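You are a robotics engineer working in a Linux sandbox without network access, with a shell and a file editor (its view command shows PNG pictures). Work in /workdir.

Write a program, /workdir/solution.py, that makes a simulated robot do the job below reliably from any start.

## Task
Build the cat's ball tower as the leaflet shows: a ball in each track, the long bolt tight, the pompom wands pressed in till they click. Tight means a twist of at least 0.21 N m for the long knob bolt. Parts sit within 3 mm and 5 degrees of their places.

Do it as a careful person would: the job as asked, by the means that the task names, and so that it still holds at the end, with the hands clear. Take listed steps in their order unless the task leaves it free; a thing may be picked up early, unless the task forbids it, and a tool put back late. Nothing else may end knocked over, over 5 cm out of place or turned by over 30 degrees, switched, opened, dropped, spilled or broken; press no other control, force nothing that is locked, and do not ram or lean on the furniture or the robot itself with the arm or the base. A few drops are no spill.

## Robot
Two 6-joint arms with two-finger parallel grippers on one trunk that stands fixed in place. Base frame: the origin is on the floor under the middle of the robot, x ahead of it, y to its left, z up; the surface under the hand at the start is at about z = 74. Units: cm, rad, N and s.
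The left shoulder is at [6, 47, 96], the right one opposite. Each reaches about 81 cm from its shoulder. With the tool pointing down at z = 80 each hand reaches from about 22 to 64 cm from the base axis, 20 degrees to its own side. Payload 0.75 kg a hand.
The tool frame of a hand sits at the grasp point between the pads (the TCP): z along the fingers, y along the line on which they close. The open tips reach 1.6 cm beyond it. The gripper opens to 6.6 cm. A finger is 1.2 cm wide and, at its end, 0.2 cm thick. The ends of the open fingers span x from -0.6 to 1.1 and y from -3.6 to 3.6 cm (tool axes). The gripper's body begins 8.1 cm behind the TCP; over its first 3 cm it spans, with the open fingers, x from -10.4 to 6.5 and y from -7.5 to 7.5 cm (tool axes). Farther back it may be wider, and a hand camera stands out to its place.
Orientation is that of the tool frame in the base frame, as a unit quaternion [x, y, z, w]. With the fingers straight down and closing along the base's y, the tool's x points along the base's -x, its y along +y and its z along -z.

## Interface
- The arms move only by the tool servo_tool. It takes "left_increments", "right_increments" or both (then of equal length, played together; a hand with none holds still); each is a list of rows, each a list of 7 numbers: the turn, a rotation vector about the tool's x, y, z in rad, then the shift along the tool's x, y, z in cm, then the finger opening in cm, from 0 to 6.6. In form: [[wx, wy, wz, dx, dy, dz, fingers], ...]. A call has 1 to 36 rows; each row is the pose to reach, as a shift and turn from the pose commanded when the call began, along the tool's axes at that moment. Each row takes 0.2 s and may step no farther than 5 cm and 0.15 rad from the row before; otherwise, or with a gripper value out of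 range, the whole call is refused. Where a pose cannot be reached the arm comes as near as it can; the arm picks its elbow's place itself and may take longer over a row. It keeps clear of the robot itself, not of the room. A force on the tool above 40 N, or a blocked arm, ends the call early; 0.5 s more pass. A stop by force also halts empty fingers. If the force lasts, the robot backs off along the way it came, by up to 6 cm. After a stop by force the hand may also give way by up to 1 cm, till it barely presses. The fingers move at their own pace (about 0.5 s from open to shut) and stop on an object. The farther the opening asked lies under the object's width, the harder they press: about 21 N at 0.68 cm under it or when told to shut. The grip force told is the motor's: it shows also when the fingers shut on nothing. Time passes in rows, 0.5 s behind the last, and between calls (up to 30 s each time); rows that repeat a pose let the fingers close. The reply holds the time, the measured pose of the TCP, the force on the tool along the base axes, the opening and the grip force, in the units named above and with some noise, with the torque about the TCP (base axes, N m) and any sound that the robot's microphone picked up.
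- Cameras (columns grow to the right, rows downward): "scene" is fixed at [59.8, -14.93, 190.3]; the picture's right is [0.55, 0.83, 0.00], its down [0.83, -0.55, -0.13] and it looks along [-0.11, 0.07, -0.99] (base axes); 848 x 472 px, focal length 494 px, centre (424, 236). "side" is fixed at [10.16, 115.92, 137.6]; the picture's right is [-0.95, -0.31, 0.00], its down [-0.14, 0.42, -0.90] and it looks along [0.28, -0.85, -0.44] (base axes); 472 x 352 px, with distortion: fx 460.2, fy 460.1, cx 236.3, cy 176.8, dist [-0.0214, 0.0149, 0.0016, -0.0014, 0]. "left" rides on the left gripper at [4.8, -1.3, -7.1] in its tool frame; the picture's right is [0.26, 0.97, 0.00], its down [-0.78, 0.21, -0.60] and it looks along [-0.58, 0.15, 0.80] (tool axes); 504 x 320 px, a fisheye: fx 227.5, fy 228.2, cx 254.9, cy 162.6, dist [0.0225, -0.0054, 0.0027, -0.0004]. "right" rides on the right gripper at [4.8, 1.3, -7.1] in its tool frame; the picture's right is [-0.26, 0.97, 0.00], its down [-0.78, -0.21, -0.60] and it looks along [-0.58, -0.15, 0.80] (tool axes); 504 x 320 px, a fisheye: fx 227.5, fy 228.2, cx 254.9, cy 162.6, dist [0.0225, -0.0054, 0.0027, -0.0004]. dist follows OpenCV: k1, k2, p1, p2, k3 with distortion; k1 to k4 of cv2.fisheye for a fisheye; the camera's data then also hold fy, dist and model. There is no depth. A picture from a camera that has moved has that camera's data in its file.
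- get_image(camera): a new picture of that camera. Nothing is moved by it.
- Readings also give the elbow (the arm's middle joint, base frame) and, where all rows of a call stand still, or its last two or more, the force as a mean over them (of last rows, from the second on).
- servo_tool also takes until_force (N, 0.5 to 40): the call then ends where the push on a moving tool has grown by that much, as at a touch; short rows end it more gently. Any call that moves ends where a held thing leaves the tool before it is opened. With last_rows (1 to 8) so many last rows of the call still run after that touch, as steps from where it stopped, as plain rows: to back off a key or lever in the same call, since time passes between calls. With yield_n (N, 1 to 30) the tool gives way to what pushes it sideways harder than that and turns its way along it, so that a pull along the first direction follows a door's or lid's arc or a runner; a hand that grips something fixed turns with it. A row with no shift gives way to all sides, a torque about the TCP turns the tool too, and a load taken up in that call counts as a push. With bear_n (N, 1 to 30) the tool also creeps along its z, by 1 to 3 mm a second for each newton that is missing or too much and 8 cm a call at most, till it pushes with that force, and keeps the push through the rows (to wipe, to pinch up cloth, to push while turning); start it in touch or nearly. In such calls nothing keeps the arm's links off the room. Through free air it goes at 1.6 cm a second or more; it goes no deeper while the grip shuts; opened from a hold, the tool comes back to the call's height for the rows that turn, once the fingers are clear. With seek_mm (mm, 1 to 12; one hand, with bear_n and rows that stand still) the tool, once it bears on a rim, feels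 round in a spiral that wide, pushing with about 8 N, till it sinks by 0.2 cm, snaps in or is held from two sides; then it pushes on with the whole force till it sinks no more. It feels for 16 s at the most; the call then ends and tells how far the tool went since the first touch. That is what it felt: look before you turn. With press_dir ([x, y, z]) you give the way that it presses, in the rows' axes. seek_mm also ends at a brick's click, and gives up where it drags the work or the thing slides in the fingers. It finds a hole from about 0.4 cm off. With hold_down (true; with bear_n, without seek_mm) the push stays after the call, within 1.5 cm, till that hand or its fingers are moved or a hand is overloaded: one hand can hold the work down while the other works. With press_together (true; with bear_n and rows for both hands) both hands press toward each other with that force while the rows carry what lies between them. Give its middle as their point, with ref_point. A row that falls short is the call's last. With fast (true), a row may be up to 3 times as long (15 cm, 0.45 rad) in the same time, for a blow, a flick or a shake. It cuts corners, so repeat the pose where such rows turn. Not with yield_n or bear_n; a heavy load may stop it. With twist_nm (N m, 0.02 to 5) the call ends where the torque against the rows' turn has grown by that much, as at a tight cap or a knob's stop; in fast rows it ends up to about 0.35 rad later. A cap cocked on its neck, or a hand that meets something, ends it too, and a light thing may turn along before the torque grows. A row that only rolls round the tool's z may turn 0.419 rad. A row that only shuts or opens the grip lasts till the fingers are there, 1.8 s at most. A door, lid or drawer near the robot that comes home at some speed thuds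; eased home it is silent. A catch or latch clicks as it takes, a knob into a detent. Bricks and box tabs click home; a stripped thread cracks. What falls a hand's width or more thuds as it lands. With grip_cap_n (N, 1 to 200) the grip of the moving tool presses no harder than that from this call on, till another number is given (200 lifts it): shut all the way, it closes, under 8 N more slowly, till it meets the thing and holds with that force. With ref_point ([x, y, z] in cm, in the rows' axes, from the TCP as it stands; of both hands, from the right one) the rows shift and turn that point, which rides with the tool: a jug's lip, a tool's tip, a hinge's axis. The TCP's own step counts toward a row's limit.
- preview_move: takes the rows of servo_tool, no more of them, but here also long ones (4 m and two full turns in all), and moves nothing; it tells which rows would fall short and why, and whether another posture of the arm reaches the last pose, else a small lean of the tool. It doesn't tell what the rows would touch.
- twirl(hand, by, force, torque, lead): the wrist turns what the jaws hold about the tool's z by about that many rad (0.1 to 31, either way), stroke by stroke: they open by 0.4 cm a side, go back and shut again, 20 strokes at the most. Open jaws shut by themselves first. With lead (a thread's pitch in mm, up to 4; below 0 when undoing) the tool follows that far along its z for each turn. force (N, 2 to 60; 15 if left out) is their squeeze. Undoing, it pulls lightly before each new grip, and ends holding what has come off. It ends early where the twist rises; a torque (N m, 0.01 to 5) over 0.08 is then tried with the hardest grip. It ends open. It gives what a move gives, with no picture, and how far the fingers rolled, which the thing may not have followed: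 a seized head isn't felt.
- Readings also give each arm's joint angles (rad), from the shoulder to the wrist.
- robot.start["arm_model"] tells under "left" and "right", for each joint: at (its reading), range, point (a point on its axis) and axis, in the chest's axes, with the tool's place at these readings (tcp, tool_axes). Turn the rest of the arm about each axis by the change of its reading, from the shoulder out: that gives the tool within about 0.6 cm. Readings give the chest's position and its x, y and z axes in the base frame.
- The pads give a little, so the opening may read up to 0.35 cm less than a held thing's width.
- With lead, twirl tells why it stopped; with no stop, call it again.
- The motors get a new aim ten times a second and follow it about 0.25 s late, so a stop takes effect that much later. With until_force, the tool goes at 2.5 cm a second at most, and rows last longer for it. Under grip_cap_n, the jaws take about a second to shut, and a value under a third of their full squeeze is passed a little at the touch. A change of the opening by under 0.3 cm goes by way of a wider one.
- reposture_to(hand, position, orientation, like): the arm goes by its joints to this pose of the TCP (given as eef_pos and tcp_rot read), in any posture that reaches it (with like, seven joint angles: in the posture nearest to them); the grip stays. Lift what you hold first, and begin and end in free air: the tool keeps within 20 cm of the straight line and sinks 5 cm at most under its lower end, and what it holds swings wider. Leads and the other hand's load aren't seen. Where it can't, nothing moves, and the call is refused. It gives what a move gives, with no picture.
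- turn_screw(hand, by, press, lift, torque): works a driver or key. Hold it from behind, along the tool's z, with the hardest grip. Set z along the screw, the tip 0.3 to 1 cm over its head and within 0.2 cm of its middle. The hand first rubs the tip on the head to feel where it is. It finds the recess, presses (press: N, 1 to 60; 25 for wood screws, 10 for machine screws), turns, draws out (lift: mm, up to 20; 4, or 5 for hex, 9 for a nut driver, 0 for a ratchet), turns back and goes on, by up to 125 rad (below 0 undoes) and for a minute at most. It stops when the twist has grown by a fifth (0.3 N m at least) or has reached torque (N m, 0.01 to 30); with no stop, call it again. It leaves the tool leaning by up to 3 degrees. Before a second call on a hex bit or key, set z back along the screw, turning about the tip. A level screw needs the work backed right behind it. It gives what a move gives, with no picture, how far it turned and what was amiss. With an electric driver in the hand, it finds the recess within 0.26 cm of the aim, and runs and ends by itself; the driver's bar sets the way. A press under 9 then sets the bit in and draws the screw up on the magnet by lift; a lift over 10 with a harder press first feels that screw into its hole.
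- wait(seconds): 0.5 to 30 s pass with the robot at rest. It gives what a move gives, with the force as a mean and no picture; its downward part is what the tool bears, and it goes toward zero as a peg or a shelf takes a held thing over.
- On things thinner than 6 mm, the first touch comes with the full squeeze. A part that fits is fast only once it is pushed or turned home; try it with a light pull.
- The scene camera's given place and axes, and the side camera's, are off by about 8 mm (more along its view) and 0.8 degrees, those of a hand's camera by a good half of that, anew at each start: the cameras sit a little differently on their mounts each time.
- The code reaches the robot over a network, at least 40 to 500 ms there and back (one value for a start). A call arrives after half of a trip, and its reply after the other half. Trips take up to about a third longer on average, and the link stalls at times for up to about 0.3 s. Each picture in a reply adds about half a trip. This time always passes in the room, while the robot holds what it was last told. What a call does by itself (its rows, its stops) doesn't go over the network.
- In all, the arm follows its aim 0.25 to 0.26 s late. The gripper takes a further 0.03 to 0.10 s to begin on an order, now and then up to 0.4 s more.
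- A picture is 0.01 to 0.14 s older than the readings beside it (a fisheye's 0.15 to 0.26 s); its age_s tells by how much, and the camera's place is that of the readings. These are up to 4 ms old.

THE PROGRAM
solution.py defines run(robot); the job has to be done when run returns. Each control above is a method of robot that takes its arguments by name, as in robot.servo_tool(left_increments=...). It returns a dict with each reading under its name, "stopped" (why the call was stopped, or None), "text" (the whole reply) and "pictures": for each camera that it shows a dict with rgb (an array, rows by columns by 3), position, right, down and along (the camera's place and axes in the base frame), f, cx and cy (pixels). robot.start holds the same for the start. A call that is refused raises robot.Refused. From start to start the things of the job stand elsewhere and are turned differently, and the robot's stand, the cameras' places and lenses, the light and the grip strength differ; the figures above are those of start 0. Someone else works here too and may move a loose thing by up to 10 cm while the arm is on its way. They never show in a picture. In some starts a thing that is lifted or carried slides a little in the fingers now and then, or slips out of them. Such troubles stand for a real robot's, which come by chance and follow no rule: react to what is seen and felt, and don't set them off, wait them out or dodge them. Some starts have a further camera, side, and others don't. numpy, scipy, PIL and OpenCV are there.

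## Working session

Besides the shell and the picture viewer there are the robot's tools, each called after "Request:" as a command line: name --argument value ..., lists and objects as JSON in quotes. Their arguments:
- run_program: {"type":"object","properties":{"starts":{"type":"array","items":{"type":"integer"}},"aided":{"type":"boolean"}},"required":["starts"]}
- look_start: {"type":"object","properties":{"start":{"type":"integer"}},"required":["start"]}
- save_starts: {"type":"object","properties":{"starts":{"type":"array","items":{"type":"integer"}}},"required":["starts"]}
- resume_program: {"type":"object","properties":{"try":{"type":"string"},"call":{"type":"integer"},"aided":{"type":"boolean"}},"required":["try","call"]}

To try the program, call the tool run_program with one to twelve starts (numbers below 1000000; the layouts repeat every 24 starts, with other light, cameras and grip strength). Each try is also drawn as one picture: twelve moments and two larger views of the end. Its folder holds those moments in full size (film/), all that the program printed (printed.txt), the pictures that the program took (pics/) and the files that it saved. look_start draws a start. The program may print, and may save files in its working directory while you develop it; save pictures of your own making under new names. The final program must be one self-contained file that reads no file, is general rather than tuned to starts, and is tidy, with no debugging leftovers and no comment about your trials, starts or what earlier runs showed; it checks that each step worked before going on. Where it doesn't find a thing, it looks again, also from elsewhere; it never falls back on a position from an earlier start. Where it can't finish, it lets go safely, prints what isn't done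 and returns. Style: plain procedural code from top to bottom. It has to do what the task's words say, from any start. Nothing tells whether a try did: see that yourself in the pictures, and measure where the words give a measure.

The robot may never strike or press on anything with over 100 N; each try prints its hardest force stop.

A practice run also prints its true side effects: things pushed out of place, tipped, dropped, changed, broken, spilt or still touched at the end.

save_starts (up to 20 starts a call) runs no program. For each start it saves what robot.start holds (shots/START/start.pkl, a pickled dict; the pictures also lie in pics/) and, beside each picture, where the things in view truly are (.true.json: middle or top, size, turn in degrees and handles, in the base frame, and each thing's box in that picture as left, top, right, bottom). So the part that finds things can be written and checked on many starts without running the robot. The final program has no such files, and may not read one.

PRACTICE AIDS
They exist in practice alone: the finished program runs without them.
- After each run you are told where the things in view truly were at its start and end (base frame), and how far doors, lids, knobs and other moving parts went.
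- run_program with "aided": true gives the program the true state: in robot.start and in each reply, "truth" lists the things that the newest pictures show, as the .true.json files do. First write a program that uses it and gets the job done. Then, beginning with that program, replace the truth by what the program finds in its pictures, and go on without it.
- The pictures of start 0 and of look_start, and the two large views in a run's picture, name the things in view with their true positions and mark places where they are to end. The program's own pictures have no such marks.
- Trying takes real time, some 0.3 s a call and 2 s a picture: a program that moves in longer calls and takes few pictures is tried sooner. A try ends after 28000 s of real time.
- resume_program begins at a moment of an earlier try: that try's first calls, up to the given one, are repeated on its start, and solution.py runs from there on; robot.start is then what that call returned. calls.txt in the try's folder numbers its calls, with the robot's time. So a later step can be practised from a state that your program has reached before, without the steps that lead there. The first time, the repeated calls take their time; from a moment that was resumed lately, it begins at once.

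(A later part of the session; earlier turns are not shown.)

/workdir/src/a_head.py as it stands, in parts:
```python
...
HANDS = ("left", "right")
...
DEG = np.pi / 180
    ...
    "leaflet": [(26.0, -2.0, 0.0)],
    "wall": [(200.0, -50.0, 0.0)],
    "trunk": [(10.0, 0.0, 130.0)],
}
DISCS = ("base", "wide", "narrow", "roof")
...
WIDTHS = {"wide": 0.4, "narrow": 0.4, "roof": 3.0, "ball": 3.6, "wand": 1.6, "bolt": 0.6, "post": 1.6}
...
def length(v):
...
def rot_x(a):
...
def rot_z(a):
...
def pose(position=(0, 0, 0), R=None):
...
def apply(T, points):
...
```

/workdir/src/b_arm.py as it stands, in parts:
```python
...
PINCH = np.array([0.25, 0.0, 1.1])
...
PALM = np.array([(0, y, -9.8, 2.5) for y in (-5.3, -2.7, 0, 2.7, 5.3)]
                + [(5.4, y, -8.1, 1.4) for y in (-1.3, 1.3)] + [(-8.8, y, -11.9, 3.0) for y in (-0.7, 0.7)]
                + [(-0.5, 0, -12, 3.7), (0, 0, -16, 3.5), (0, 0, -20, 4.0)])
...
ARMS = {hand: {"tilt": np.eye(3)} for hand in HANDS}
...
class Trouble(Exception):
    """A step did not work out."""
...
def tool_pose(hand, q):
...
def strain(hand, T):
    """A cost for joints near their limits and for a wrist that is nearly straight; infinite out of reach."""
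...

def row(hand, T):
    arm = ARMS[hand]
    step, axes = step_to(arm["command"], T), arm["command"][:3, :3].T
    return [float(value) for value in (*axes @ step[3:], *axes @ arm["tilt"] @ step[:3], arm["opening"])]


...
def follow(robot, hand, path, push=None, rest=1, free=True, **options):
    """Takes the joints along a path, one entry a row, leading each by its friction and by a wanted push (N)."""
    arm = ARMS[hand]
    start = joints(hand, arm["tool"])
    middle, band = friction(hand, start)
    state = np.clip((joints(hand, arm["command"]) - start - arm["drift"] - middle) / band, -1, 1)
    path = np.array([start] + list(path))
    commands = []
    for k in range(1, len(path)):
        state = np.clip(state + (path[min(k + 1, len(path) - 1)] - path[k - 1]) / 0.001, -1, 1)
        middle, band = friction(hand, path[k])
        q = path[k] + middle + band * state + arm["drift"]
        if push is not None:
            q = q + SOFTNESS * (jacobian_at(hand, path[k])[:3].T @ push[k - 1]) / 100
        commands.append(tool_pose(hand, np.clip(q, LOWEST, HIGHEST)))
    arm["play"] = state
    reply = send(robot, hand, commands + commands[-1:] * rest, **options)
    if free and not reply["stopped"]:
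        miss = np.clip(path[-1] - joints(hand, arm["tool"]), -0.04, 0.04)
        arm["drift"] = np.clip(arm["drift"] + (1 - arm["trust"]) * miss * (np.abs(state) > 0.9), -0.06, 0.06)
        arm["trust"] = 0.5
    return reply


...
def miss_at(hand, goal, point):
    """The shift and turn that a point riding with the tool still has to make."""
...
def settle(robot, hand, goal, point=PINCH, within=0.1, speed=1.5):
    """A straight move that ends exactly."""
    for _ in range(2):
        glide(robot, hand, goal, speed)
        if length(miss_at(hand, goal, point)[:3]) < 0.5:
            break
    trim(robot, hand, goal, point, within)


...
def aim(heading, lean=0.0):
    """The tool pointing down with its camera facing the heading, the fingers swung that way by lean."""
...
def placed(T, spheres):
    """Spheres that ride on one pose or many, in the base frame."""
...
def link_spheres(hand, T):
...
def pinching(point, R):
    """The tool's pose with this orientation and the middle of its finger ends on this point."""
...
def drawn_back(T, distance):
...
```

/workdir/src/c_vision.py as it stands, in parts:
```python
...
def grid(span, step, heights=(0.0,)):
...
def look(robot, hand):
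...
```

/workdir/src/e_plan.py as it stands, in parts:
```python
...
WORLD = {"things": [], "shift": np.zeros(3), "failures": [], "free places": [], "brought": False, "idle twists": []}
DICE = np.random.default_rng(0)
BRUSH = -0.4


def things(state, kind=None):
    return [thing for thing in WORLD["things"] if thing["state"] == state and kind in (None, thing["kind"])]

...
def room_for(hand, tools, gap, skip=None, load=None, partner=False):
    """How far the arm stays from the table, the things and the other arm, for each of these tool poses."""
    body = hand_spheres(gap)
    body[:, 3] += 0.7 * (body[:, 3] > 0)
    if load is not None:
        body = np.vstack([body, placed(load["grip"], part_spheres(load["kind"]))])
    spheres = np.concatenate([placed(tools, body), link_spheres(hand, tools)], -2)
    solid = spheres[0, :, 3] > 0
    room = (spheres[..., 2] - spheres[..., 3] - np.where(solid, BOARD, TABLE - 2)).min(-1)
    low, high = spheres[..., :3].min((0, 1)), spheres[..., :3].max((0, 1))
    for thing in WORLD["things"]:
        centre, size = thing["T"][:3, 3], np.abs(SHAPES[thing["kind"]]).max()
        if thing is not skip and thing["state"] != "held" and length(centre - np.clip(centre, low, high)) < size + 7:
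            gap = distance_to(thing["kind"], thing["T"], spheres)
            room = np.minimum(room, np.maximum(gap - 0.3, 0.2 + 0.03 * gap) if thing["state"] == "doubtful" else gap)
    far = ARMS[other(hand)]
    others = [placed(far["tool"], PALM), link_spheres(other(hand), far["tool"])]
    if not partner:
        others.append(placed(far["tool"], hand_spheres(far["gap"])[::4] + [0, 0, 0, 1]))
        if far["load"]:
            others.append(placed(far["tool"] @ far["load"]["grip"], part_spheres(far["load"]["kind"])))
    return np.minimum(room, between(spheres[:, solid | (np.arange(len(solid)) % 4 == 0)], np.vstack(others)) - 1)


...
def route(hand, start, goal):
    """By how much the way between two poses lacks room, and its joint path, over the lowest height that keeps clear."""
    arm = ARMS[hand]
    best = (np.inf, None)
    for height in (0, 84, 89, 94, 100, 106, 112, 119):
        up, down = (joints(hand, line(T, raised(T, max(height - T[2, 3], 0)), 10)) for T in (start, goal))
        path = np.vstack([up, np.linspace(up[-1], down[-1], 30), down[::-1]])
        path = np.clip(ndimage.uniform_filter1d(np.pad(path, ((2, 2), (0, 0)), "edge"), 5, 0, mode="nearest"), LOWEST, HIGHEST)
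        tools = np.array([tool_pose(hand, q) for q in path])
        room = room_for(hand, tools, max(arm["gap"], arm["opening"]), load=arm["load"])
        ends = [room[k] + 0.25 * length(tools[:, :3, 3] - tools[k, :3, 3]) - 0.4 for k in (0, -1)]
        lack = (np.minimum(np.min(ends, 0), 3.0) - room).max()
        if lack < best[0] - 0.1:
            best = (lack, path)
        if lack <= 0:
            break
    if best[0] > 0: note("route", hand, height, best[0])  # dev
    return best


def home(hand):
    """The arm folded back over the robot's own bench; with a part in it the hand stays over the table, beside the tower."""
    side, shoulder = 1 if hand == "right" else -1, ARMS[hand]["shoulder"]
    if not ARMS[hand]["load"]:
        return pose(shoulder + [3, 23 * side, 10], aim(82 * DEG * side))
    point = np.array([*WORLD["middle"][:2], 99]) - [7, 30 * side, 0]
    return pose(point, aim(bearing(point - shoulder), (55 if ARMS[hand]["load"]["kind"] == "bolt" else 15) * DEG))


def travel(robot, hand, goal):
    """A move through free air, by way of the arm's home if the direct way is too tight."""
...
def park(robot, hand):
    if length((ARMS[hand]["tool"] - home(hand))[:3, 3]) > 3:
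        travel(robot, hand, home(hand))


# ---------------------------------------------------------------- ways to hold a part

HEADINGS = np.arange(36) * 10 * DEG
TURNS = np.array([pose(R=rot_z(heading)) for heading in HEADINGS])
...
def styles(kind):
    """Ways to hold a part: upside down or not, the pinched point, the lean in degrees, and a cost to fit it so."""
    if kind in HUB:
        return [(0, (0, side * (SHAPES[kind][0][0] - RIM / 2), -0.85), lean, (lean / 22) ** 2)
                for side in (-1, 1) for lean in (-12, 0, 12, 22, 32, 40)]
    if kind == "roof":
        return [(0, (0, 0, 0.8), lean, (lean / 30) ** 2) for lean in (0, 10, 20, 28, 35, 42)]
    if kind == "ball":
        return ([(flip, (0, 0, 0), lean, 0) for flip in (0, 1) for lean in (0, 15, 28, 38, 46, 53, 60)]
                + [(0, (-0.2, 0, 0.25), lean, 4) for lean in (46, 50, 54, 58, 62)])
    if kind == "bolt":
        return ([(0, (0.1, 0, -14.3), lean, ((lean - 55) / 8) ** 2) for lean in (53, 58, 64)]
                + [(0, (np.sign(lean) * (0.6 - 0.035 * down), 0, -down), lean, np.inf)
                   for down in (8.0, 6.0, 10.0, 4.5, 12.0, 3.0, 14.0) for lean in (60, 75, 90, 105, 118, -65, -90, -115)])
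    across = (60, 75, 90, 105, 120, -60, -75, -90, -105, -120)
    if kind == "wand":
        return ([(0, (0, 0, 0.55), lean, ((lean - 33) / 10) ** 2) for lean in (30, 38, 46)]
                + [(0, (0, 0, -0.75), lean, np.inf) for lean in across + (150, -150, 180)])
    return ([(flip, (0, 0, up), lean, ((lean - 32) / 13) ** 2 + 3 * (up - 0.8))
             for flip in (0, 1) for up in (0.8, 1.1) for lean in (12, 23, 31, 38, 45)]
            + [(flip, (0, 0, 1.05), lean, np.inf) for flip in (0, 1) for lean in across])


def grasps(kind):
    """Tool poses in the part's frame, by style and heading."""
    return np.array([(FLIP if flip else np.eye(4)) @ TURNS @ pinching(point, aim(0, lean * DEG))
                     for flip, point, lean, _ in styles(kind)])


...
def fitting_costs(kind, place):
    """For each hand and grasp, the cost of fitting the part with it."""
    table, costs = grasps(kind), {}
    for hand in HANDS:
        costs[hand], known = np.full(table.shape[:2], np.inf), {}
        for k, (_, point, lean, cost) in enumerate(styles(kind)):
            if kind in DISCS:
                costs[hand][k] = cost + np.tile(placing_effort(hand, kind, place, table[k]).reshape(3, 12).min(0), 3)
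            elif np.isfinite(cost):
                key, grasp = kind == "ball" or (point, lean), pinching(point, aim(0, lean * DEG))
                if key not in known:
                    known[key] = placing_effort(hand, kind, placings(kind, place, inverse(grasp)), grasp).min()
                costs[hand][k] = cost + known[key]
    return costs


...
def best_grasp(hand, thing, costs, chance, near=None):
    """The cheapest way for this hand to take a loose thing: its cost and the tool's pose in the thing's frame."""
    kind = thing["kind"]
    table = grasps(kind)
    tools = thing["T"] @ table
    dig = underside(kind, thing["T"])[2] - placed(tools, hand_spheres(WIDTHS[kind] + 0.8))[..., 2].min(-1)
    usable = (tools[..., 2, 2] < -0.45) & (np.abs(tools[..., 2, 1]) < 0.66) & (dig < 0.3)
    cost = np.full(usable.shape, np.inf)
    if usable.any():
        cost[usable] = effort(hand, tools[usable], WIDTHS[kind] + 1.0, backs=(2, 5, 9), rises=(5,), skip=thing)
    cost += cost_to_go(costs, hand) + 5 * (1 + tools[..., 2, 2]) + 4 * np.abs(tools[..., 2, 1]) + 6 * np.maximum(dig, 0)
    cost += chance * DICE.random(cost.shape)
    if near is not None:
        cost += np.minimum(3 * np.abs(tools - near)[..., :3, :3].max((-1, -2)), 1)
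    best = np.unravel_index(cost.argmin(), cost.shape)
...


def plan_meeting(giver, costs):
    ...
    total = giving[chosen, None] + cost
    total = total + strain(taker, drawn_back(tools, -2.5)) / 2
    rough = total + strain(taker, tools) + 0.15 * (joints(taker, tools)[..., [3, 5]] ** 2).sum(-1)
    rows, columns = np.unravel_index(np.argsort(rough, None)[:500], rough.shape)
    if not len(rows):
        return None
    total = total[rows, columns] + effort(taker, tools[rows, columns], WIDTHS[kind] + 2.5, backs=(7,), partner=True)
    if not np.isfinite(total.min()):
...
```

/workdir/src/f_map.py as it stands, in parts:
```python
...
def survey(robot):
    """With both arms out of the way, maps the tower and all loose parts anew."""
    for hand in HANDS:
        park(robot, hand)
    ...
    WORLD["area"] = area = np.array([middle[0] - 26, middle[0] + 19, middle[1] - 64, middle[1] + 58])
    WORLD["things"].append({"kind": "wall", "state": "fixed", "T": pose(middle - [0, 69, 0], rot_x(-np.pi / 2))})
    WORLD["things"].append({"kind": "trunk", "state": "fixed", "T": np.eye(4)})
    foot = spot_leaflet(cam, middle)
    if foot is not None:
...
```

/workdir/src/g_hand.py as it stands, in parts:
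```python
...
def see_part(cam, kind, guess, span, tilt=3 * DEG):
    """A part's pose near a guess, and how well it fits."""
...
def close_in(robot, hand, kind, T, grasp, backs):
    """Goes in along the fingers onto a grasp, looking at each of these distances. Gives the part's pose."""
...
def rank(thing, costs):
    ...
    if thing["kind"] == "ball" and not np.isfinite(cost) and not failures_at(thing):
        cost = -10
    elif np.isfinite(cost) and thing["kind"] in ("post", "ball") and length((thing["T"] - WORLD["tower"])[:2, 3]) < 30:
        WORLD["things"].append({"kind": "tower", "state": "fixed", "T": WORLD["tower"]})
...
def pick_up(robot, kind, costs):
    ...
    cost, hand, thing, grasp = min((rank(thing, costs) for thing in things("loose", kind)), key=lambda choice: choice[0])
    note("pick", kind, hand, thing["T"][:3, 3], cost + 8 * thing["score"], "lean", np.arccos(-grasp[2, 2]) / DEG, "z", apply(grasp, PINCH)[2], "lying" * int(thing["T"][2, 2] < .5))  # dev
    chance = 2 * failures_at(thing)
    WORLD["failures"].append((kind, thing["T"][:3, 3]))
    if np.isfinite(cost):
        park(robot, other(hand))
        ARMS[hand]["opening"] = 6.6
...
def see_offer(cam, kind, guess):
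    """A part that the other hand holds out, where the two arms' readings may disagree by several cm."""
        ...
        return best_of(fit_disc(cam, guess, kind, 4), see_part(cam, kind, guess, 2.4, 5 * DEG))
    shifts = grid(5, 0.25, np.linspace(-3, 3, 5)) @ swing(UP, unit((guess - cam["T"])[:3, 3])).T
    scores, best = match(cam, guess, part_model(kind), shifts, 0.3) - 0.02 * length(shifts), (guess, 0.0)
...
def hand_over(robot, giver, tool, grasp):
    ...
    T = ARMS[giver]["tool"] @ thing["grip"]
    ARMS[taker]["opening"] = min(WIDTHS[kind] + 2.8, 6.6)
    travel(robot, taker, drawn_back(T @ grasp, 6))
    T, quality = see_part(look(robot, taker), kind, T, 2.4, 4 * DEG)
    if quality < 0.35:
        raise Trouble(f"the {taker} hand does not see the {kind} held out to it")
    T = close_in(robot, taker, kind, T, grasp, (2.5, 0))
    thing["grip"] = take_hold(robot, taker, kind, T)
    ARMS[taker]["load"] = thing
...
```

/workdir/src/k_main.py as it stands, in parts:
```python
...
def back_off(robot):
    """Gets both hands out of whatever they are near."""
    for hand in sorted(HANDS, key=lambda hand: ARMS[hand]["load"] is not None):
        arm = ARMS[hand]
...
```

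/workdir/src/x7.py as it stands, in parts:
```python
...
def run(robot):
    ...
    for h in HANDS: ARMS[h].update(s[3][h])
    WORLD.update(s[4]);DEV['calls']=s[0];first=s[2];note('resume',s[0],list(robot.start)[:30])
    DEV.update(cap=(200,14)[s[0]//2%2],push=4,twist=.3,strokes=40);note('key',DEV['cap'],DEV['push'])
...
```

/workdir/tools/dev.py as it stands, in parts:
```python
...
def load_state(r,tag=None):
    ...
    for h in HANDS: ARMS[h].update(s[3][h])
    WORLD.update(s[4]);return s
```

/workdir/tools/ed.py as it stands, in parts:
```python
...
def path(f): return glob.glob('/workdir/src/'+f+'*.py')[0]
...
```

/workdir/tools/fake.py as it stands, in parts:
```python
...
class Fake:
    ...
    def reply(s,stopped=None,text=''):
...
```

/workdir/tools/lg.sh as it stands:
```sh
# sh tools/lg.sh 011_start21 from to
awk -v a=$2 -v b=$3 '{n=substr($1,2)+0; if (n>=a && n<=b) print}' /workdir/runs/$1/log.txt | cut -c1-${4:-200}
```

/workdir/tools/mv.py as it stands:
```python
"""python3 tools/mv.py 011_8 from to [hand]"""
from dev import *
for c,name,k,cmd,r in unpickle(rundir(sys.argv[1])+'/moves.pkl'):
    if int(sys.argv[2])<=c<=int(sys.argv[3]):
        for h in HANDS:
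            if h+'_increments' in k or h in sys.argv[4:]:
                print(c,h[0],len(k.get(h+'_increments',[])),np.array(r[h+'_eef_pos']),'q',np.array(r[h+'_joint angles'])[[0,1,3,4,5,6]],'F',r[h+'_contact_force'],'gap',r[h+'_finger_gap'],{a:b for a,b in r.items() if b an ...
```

View /workdir/v/a.png

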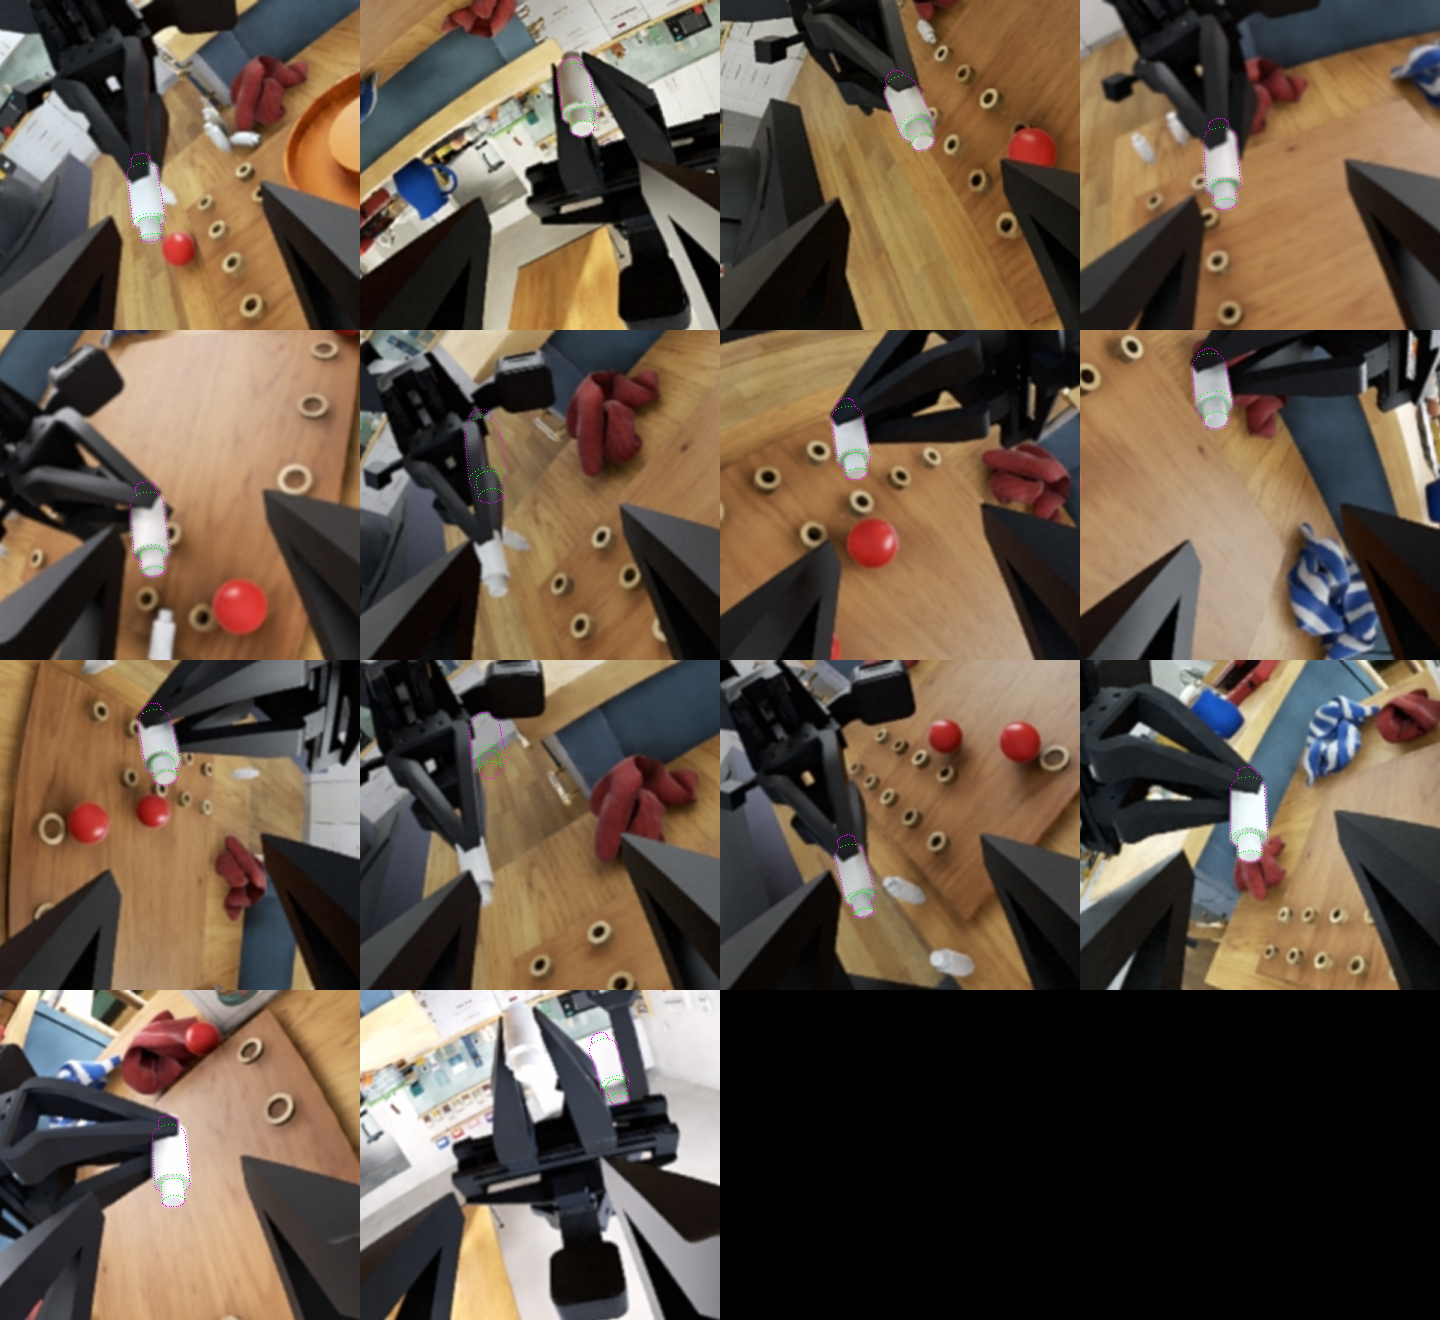

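```bash
cd /workdir; cat > /tmp/e.py <<'E'
import sys; sys.path.insert(0,'tools'); from ed import *
sub('g','grid(5, 0.25, np.linspace(-3, 3, 5))','grid(7.5, 0.3, np.linspace(-4, 4, 5))')
sub('g','''    ARMS[taker]["opening"] = min(WIDTHS[kind] + 2.8, 6.6)
    travel(robot, taker, drawn_back(T @ grasp, 6))
    T, quality = see_part(look(robot, taker), kind, T, 2.4, 4 * DEG)
    if quality < 0.35:
        raise Trouble(f"the {taker} hand does not see the {kind} held out to it")
    T = close_in(robot, taker, kind, T, grasp, (2.5, 0))
''','''    ARMS[taker]["opening"] = 6.6
    travel(robot, taker, drawn_back(T @ grasp, 8))
    T, quality = see_offer(look(robot, taker), kind, T)
    if quality < 0.48:
        raise Trouble(f"the {taker} hand does not see the {kind} held out to it")
    ARMS[taker]["opening"] = min(WIDTHS[kind] + 2.8, 6.6)
    T = close_in(robot, taker, kind, T, grasp, (5, 2.5, 0))
''')
sub('e','''    total = total + strain(taker, drawn_back(tools, -2.5)) / 2
''','''    total = total + strain(taker, drawn_back(tools, -2.5)) / 2 + 4 * np.maximum(tools[..., 2, :3] @ [-0.3, 0, 0.95] + 0.35, 0)
''')
sub('e','WIDTHS[kind] + 2.5, backs=(7,), partner=True)','WIDTHS[kind] + 2.5, backs=(5, 10), partner=True)')
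sub('a','''    "wall": [(200.0, -50.0, 0.0)],
    "trunk": [(10.0, 0.0, 130.0)],
''','')
sub('f','''    WORLD["things"].append({"kind": "wall", "state": "fixed", "T": pose(middle - [0, 69, 0], rot_x(-np.pi / 2))})
    WORLD["things"].append({"kind": "trunk", "state": "fixed", "T": np.eye(4)})
''','')
sub('e','''BRUSH = -0.4
''','''BRUSH = -0.4
# Boxes (least and greatest corner) that the arms stay out of: the robot's own bench, and what adjoins the table's ends.
BENCH = np.array([(-30, -70, 0), (18.5, 70, 86)])
TABLE_ENDS = np.array([[(-200, -200, 0), (200, -69, 250)], [(-13, 54.5, 0), (200, 200, 92)]])
''')
sub('e','''    low, high = spheres''','''    for least, greatest in [BENCH, *(TABLE_ENDS + WORLD["middle"] * [1, 1, 0] if "middle" in WORLD else [])]:
        outside = length(spheres[..., :3] - np.clip(spheres[..., :3], least, greatest))
        room = np.minimum(room, (outside - spheres[..., 3]).min(-1) - 1)
    low, high = spheres''')
sub('e','''        tools = np.array([tool_pose(hand, q) for q in path])
        room =''','''        path[:, 2] = np.maximum(path[:, 2], min(0.65, path[0, 2], path[-1, 2]))
        tools = np.array([tool_pose(hand, q) for q in path])
        room =''')
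sub('e','pose(shoulder + [3, 23 * side, 10], aim(82 * DEG * side))','pose(shoulder + [-3, 23 * side, 10], aim(97 * DEG * side))')
sub('e','''        travel(robot, hand, home(hand))
''','''        travel(robot, hand, home(hand))


def empty_first():
    return sorted(HANDS, key=lambda hand: ARMS[hand]["load"] is not None)
''')
sub('f','''maps the tower and all loose parts anew."""
    for hand in HANDS:''','''maps the tower and all loose parts anew."""
    for hand in empty_first():''')
sub('k','sorted(HANDS, key=lambda hand: ARMS[hand]["load"] is not None)','empty_first()')
sub('b','if free and not reply["stopped"]:','if free and not reply["stopped"] and not resting(hand):')
sub('b','''        if length(miss_at(hand, goal, point)[:3]) < 0.5:
''','''        if length(miss_at(hand, goal, point)[:3]) < 0.5 or resting(hand):
''')
sub('b','def row(hand','''def resting(hand):
    """Whether something bears the tool up with more force than the joints' friction can feign."""
    return ARMS[hand]["force"][2] > 17


def row(hand''')
E
python3 /tmp/e.py; sh tools/lg.sh 012_start27 112 120 150 | grep -v -E "trim|tilt"; sh tools/lg.sh 012_start27 577 604 150 | grep -v -E "trim|tilt|tower" | head -40; python3 - <<'E'
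import sys; sys.path.insert(0,'tools')
from dev import *
load_state('012_26',11)
for q in ([1.24,0.34,2.21,-2.25,0.66,-0.16],[1.32,0.61,1.75,-1.89,0.68,-0.21]):
    T=tool_pose('right',q);S=np.vstack([placed(T,PALM),link_spheres('right',T)]);d=length(S[:,:3]-np.clip(S[:,:3],*BENCH))-S[:,3];print(d.min(),S[d.argmin()])
E
```

```text
[113 199s] look 33 right
[113 199s]   fit tower q 0.82 [ 52.08 -20.69  76.73] axis [-0. -0.  1.] [-0.05  0.02 -0.04  0.22 -0.12  0.13]
[113 199s]   fit post q 0.83 [-1.13 -2.02  1.46] axis [-0.01 -0.    1.  ] [ 0.07  0.05 -0.04  0.1  -0.38 -0.  ]
[113 199s]   fit post q 0.83 [-1.22 -2.22  1.69] axis [-0.02 -0.03  1.  ] [-0.02 -0.14 -0.71  1.55 -1.06  6.47]
[113 199s] seat post [-0.02 -0.14  0.19] 0.06 0.75 0.83
[113 199s] STATE 3
[115 203s] look 34 scene
[115 203s]   fit tower q 0.8 [ 52.4  -20.5   76.34] axis [0.01 0.01 1.  ] 
[115 203s] survey {'base': [], 'wide': [63], 'narrow': [91], 'roof': [87], 'ball': [91, 91, 91], 'wand': [93, 93, 89], 'bolt': [89], 'post': [93, 93, 
[115 203s] pick ball left [66.69 -3.87 76.19] -10.0 lean 0.0 z 0.0 
[117 212s] look 35 left
[117 212s]   fit ball q 0.0 [66.94 -4.87 76.19] axis [0. 0. 1.] [0. 0. 0. 0. 0. 0.]
[117 212s]   fit ball q 0.0 [66.94 -4.87 76.19] axis [0. 0. 1.] [ 0.25 -1.    0.    0.    0.    0.  ]
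[117 212s] TROUBLE the ball is not where it was seen
[120 218s] look 36 scene
[120 218s]   fit tower q 0.8 [ 52.4  -20.5   76.35] axis [0.01 0.01 1.  ] 
[120 218s] survey {'base': [], 'wide': [63], 'narrow': [90], 'roof': [87], 'ball': [91, 91, 91], 'wand': [93, 93, 89], 'bolt': [89], 'post': [93, 93, 
[120 218s] pick ball right [50.14 -4.21 76.22] 0.58 lean 15.0 z 0.0 
[120 218s] route right 89 0.05
[578 1033s] look 168 scene
[578 1033s] survey {'base': [], 'wide': [], 'narrow': [], 'roof': [86], 'ball': [91], 'wand': [93, 93, 91], 'bolt': [85], 'post': []} 0
[578 1033s] pick ball left [67.1  -3.62 76.18] inf lean 0.0 z 0.0 
[580 1040s] look 169 right
[580 1040s]   fit ball q 0.78 [66.84 -2.4  76.94] axis [0. 0. 1.] [-0.76 -0.03  0.76  0.    0.   -0.  ]
[580 1040s]   fit ball q 0.78 [66.84 -2.4  76.94] axis [0. 0. 1.] [-0.26  1.22  0.76  0.    0.   -0.  ]
[580 1040s] TROUBLE the right hand cannot get at the ball
[584 1048s] look 170 scene
[584 1048s] survey {'base': [], 'wide': [], 'narrow': [], 'roof': [86], 'ball': [91], 'wand': [93, 93, 91], 'bolt': [85], 'post': []} 0
[584 1048s] pick ball left [66.97 -3.01 76.18] inf lean 0.0 z 0.0 
[586 1054s] look 171 right
[586 1054s]   fit ball q 0.9 [66.72 -2.43 77.04] axis [-0. -0.  1.] [-0.75  0.08  0.86  0.   -0.    0.  ]
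[586 1054s]   fit ball q 0.9 [66.72 -2.43 77.04] axis [-0. -0.  1.] [-0.25  0.58  0.86  0.   -0.    0.  ]
[586 1054s] TROUBLE the right hand cannot get at the ball
[590 1062s] look 172 scene
[590 1062s] survey {'base': [], 'wide': [], 'narrow': [], 'roof': [86], 'ball': [91], 'wand': [93, 93, 91], 'bolt': [84], 'post': []} 0
[590 1062s] pick ball left [66.85 -2.72 76.18] inf lean 0.0 z 0.0 
[592 1069s] look 173 right
[592 1069s]   fit ball q 0.89 [66.77 -2.44 77.02] axis [-0. -0.  1.] [-0.83  0.03  0.84  0.   -0.    0.  ]
[592 1069s]   fit ball q 0.89 [66.77 -2.44 77.02] axis [-0. -0.  1.] [-0.08  0.28  0.84  0.   -0.    0.  ]
[592 1069s] TROUBLE the right hand cannot get at the ball
[596 1077s] look 174 scene
[596 1077s] survey {'base': [], 'wide': [], 'narrow': [], 'roof': [86], 'ball': [], 'wand': [93, 93, 91], 'bolt': [85], 'post': []} 0
[596 1077s] pick ball left [48.4  28.91 76.25] 5.95 lean 0.0 z 0.0 
[598 1083s] look 175 left
[598 1083s]   fit ball q 0.32 [46.13 30.29 76.23] axis [-0. -0.  1.] [-0.02 -0.11 -0.02  0.   -0.   -0.  ]
[598 1083s]   fit ball q 0.32 [46.13 30.29 76.23] axis [-0. -0.  1.] [-2.27  1.39 -0.02  0.   -0.   -0.  ]
[598 1083s]   fit ball q 0.42 [48.82 28.6  75.84] axis [0. 0. 1.] [ 0.06 -0.04 -0.31 -0.    0.    0.  ]
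[598 1083s]   fit ball q 0.29 [46.12 30.28 76.21] axis [-0. -0.  1.] [-0.16  0.25 -0.03  0.   -0.01 -0.  ]
[598 1083s] TROUBLE the ball is not where it was seen
[600 1088s] look 176 scene
[600 1088s] survey {'base': [], 'wide': [], 'narrow': [], 'roof': [86], 'ball': [91], 'wand': [93, 93, 91], 'bolt': [85], 'post': []} 0
[600 1088s] pick ball left [66.8  -2.58 76.18] inf lean 0.0 z 0.0 
[602 1094s] look 177 right
[602 1094s]   fit ball q 0.9 [66.75 -2.45 77.01] axis [-0. -0.  1.] [-1.05 -0.12  0.83  0.   -0.    0.  ]
[602 1094s]   fit ball q 0.9 [66.75 -2.45 77.01] axis [-0. -0.  1.] [-0.05  0.13  0.83  0.   -0.    0.  ]
[602 1094s] TROUBLE the right hand cannot get at the ball
-3.0 [ 17.74 -12.28  85.94   3.  ]
-3.0 [17.61  1.06 85.57  3.  ]
```

```bash
cd /workdir; python3 tools/show.py 3 1 012_27:34,35,171; python3 tools/mv.py 012_27 116 116; cat tools/fake.py | head -80; cat > tools/t.py <<'E'
from dev import *
for s in range(24):
    tr={}
    for f in glob.glob(f'/workdir/shots/{s}/pics/*.true.json'):
        t=json.load(open(f));t=t if isinstance(t,list) else t.get('things',t)
        tr.update({tuple(x['centre']):x for x in t if 'centre' in x})
    b=[c for c,t in tr.items() if t['name']=='ball tower base'][0]
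    print(s,b[:2],[(c,[round(length((c-ARMS[h]['shoulder'])[:2])) for h in HANDS]) for c,t in tr.items() if t['name']=='cat ball' and min(length((c-ARMS[h]['shoulder'])[:2]) for h in HANDS)>66])
E
python3 tools/t.py
```

```text
116 l 17 [51.89  8.95 83.84] q [0.68 1.21 0.27 0.03 1.68 0.69] F [-7.6, 6.4, 1.0] gap 6.59 {}
"""crude kinematic stand-in for logic tests: python3 tools/fake.py START [solution file]"""
import sys,os,importlib.util
sys.path.insert(0,'/workdir/tools')
from dev import *
from truth import truth
class Refused(Exception): pass
COL={'base':(30,130,125),'wide':(225,125,30),'narrow':(215,180,50),'roof':(40,160,150)}
class Fake:
    Refused=Refused
    def __init__(s,n):
        s.start=d=pickle.load(open(f'/workdir/shots/{n}/start.pkl','rb'));take_readings(d);s.t=0;s.pics=0;s.calls=0
        s.cmd={h:ARMS[h]['tool'].copy() for h in HANDS};s.q={h:joints(h,s.cmd[h]) for h in HANDS};s.gap={h:6.6 for h in HANDS};s.hold={h:None for h in HANDS}
        s.things=[];rng=np.random.default_rng(n)
        for t in truth(n):
            k=[k for k in ('base','wide','narrow','roof','post','cat ball') if k in t['name']]
            if not k: continue
            k=k[0].replace('cat ','');c=np.array(t['centre']);R=rot_z((t['yaw']+90)*DEG)
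            if k in DISCS: c[2]=t['foot_top_z'][0]-SHAPES[k][0][1]
            if k=='post' and t['tilt']>45: R=R@rot_y(np.pi/2)
            if all(length(o['T'][:3,3]-c)>.5 for o in s.things): s.things.append({'kind':k,'T':pose(c,R)})
        s.b=b=s.things[0]['T'][:3,3];area=np.array([b[0]-25,b[0]+18.5,b[1]-62,b[1]+58]);cam=camera(d['pictures']['scene'])
        for h in HANDS: cover_arm(cam,h,.5)
        off=b-spot(cam,'base',around(b,5),TABLE)[0][1][:3,3];off[2]=0
        for k in('bolt','wand'): s.things+=[{'kind':k,'T':shifted(T,off)} for sc,T in spot(cam,k,area)[:COUNTS[k]] if sc>.45]
        for k,c in COUNTS.items():
            while sum(t['kind']==k for t in s.things)<c:
                p=b*[1,1,0]+[rng.uniform(-21,-8),rng.uniform(-45,-10) if k=='wand' else rng.uniform(10,45),TABLE-SHAPES[k][0][1]]
                if min(distance_to(t['kind'],t['T'],np.array([[*p,0]])) for t in s.things)>4: s.things.append({'kind':k,'T':pose(p)})
        s.things.append({'kind':'tube','T':pose([b[0]+11.3,b[1]-18.3,82.9])})
        s.meta={k:dict(v) for k,v in d['pictures'].items()};s.turned=0
        for h in HANDS: d['pictures'][h]=s.render(h)
    def tool(s,h): return tool_pose(h,s.q[h])
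    def render(s,name):
        p=dict(s.meta[name])
        if name in HANDS:
            T=s.tool(name)@nominal_mount(name);p.update(position=T[:3,3],right=T[:3,0],down=T[:3,1],along=T[:3,2])
        cam=camera(p);im=np.zeros(p['rgb'].shape,np.uint8);im[:]=(170,125,85);eye=cam['T'][:3,3]
        def fill(P,c):
            P=P[unit(P-eye)@cam['T'][:3,2]>-.1]
            if len(P)>2: cv2.fillConvexPoly(im,cv2.convexHull(np.round(np.clip(project(cam,P),-2000,2000)*16).astype(np.int32)),c,cv2.LINE_8,4)
        def ring(T,c,r): return apply(T,circle(np.array(c,float),r,64,'',0)[0])
        def cyl(T,r,z0,z1,c):
            Z=np.linspace(z0,z1,2+int((z1-z0)/1.5))
            for a,b in zip(Z,Z[1:]): fill(np.vstack([ring(T,a*UP,r),ring(T,b*UP,r)]),c)
        if name=='scene': fill(s.b*[1,1,0]+np.array([[19.5,-20,74],[19.5,20,74],[28,20,100],[28,-20,100]]),(235,235,235))
        for t in sorted(s.things,key=lambda t:(round(t['T'][2,3]+(3 if t['kind']=='ball' else 0)*.4),-length(t['T'][:3,3]-eye))):
            k,T=t['kind'],t['T'];S=SHAPES[k]
            if k in DISCS:
                c=np.array(COL[k]);cyl(T,*S[0],(c*.8).tolist());top=1.4*(k=='roof')
                fill(ring(T,top*UP,HUB.get(k,1.5)),(c*1.1).tolist());fill(ring(T,top*UP,.38),(20,20,20))
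                for hp in hole_places(k): fill(ring(T,hp,.51),(20,20,20))
            elif k=='ball': fill(sphere_edge(T[:3,3],BALL,eye,'')[0],(220,40,30))
            elif k=='tube': cyl(T,*S[0],(220,185,130));fill(ring(T,0*UP,.4),(50,40,30))
            elif k=='bolt': cyl(T,*S[0],(170,170,170));cyl(T,*S[1],(25,25,25))
            else:
                for c in S[:3]: cyl(T,*c,(235,232,225))
                if k=='wand': fill(sphere_edge(apply(T,POMPOM_HEIGHT*UP),POMPOM,eye,'')[0],(240,130,170))
        for h in HANDS:
            for side in(-1,1):
                rings=[[(x,side*(s.gap[h]/2+y),z) for x in(x0,x1) for y in(y0,y1)] for z,x0,x1,y0,y1 in FINGER]
                for a,b in zip(rings,rings[1:]): fill(apply(s.tool(h),a+b),(30,30,32))
        p['rgb']=im;return p
    def reply(s,stopped=None,text=''):
        s.calls+=1;r={'stopped':stopped,'text':text,'heard':'snap' if text else None,'time_s':s.t}
        for h in HANDS:
            T=s.tool(h);r.update({h+'_eef_pos':T[:3,3],h+'_tcp_rot':Rotation.from_matrix(T[:3,:3]).as_quat(),h+'_finger_gap':s.gap[h],h+'_contact_force':[0,0,0],h+'_wrist_torque':[0,0,0],h+'_grasp_force':0})
        return r
    def get_image(s,camera): s.pics+=1;s.t+=.5;return {'pictures':{camera:s.render(camera)},'text':'','stopped':None}
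    def wait(s,seconds): s.t+=seconds;return s.reply()
    def servo_tool(s,**k):
        text='';stopped=None
        for h in HANDS:
            rows=k.get(h+'_increments')
            if not rows: continue
            assert len(rows)<=36
            T0=s.cmd[h];last=np.zeros(7)
            for r in np.array(rows):
                assert length(r[3:6]-last[3:6])<=5 and length(rotvec(rot(r[:3])@rot(last[:3]).T))<=.15 and 0<=r[6]<=6.6,(r,last)
                last=r;s.cmd[h]=T0@pose(r[3:6],rot(r[:3]));m,b=friction(h,s.q[h]);c=joints(h,s.cmd[h])-m;q0=s.q[h];s.q[h]=np.clip(s.q[h],c-b,c+b);s.t+=.2
                if s.hold[h] and s.hold[h][0]['kind'] not in('ball','bolt'):
0 (52.5, -6.0) []
1 (52.5, -1.0) []
2 (48.3, -15.6) [((58.5, 2.3, 76.9), [69, 72])]
3 (52.5, -21.0) [((66.9, -4.4, 76.7), [80, 74])]
4 (46.3, -26.7) []
5 (50.0, -11.0) [((61.1, 6.6, 76.7), [68, 77])]
6 (52.1, -20.5) [((61.1, -2.3, 76.7), [74, 71])]
7 (52.5, -1.0) []
8 (52.5, -11.0) [((64.3, 6.6, 76.9), [71, 79])]
9 (52.5, -21.0) []
10 (47.5, -26.0) []
11 (52.5, -26.0) [((63.5, -7.7, 76.9), [79, 70])]
12 (52.5, -11.0) [((66.1, 6.6, 76.7), [72, 81])]
13 (46.7, -26.2) []
14 (52.5, -11.0) [((60.8, 5.3, 76.7), [69, 76])]
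15 (47.5, -16.0) [((61.9, 0.8, 76.7), [73, 74])]
16 (57.5, -16.0) [((57.6, 2.2, 76.7), [68, 71])]
17 (47.5, -21.0) []
18 (52.5, -26.0) [((67.1, -8.2, 76.7), [82, 72])]
19 (47.5, -6.0) [((64.1, 12.5, 75.8), [68, 83])]
20 (52.5, -1.0) [((67.1, 18.0, 76.7), [68, 89])]
21 (52.5, -16.0) [((62.4, -0.8, 76.7), [74, 73]), ((56.0, 2.3, 76.9), [67, 70])]
22 (52.5, -21.0) [((66.2, -5.0, 76.7), [80, 73])]
23 (47.5, -16.0) [((66.0, 6.6, 75.8), [72, 80]), ((54.7, 0.2, 76.7), [68, 68])]
```

View /workdir/v/a.png

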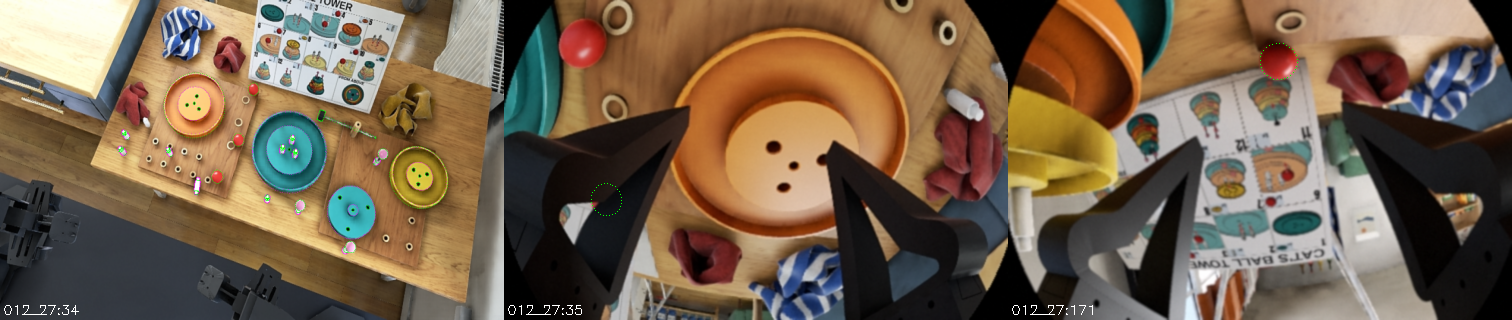

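```bash
cd /workdir; cat > /tmp/e.py <<'E'
import sys; sys.path.insert(0,'tools'); from ed import *
sub('e','''                + [(0, (-0.2, 0, 0.25), lean, 4) for lean in (46, 50, 54, 58, 62)])''','''                + [(0, (-short, 0, 0), lean, 2 + 10 * short, roll)
                   for short in (0, 0.3) for lean in (44, 51, 58, 66) for roll in (-135, -45, 45, 135)])''')
sub('e','''    """Ways to hold a part: upside down or not, the pinched point, the lean in degrees, and a cost to fit it so."""''',
'''    """Ways to hold a part: upside down or not, the pinched point, the lean in degrees, a cost to fit it so, and any roll."""''')
sub('e','''pinching(point, aim(0, lean * DEG))
                     for flip, point, lean, _ in styles(kind)])''','''pinching(point, aim(0, lean * DEG) @ rot_z(sum(roll) * DEG))
                     for flip, point, lean, _, *roll in styles(kind)])''')
sub('e','for k, (_, point, lean, cost) in enumerate','for k, (_, point, lean, cost, *_) in enumerate')
sub('e','(tools[..., 2, 2] < -0.45)','(tools[..., 2, 2] < (-0.4 if kind == "ball" else -0.45))')
sub('g','''        cost = -10
''','''        cost, grasp = -10, None
''')
sub('g','''    if np.isfinite(cost):
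        park(''','''    if np.isfinite(cost) and grasp is not None:
        park(''')
sub('g','''"lean", np.arccos(-grasp[2, 2]) / DEG, "z", apply(grasp, PINCH)[2], "lying"''','''"lean", *([] if grasp is None else [np.arccos(-grasp[2, 2]) / DEG, "z", apply(grasp, PINCH)[2]]), "lying"''')
E
python3 /tmp/e.py; cat > tools/t.py <<'E'
from dev import *
for tag in (3,8,13):
    load_state('012_27',tag);steps=WORLD['steps'];t=time.time();costs=fitting_costs('ball',steps[tag][1]);print(time.time()-t)
    b=max(things('loose','ball'),key=lambda t:t['T'][0,3]);G=grasps('ball')
    for p in ((66.9,-4.4,76.7),(66.8,-2.4,77),(67.5,-2.,76.2),(62,-3,76.7),(62,0,75.8),(70,-12,75.8)):
        b['T']=pose(p);o=[]
        for h in HANDS:
            c,g=best_grasp(h,b,costs,0);k=np.abs(G-g).sum((2,3)).min(1).argmin();o+=[round(c,1),styles('ball')[k][2:] if np.isfinite(c) else '']
        print(tag,p,[round(length((p-ARMS[h]['shoulder'])[:2])) for h in HANDS],*o)
E
OMP_NUM_THREADS=1 python3 tools/t.py
```

```text
Traceback (most recent call last):
  File "/workdir/tools/t.py", line 3, in <module>
    load_state('012_27',tag);steps=WORLD['steps'];t=time.time();costs=fitting_costs('ball',steps[tag][1]);print(time.time()-t)
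                                                                      ~~~~~~~~~~~~~^^^^^^^^^^^^^^^^^^^^^^
  File "/workdir/src/e_plan.py", line 216, in fitting_costs
    known[key] = placing_effort(hand, kind, placings(kind, place, inverse(grasp)), grasp).min()
                 ~~~~~~~~~~~~~~^^^^^^^^^^^^^^^^^^^^^^^^^^^^^^^^^^^^^^^^^^^^^^^^^^^^^^^^^^
  File "/workdir/src/e_plan.py", line 201, in placing_effort
    cost = effort(hand, tools, WIDTHS[kind] + 0.9, backs=(3,), rises=(5,))
  File "/workdir/src/e_plan.py", line 94, in effort
    room[alive] = np.minimum(room[alive], room_for(hand, poses[alive], gap, **options))
                                          ~~~~~~~~^^^^^^^^^^^^^^^^^^^^^^^^^^^^^^^^^^^^
  File "/workdir/src/e_plan.py", line 72, in room_for
    centre, size = thing["T"][:3, 3], np.abs(SHAPES[thing["kind"]]).max()
                                             ~~~~~~^^^^^^^^^^^^^^^
KeyError: 'wall'
```

```bash
cd /workdir; sed -i "s/    WORLD.update(s\[4\]);return s/    WORLD.update(s[4]);WORLD['things']=[t for t in WORLD['things'] if t['kind'] in SHAPES];return s/" tools/dev.py; sed -i "s/    WORLD.update(s\[4\]);DEV/    WORLD.update(s[4]);WORLD['things']=[t for t in WORLD['things'] if t['kind'] in SHAPES];DEV/" src/x7.py; OMP_NUM_THREADS=1 python3 tools/t.py
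```

```text
0.3395061492919922
3 (66.9, -4.4, 76.7) [80, 74] inf  22.4 (51, 2, 45)
3 (66.8, -2.4, 77) [78, 75] inf  inf 
3 (67.5, -2.0, 76.2) [79, 76] inf  inf 
3 (62, -3, 76.7) [75, 71] 43.3 (58, 5.0, 45) 6.5 (38, 0)
3 (62, 0, 75.8) [73, 73] 20.6 (46, 0) 18.5 (44, 5.0, 45)
3 (70, -12, 75.8) [87, 73] inf  14.8 (46, 0)
0.3006319999694824
8 (66.9, -4.4, 76.7) [80, 74] inf  inf 
8 (66.8, -2.4, 77) [78, 75] inf  inf 
8 (67.5, -2.0, 76.2) [79, 76] inf  inf 
8 (62, -3, 76.7) [75, 71] 25.8 (58, 5.0, 45) 28.4 (46, 0)
8 (62, 0, 75.8) [73, 73] 15.7 (46, 0) inf 
8 (70, -12, 75.8) [87, 73] inf  inf 
0.28835368156433105
13 (66.9, -4.4, 76.7) [80, 74] inf  inf 
13 (66.8, -2.4, 77) [78, 75] inf  inf 
13 (67.5, -2.0, 76.2) [79, 76] inf  inf 
13 (62, -3, 76.7) [75, 71] 25.8 (58, 5.0, 45) inf 
13 (62, 0, 75.8) [73, 73] 15.7 (46, 0) inf 
13 (70, -12, 75.8) [87, 73] inf  inf 
```

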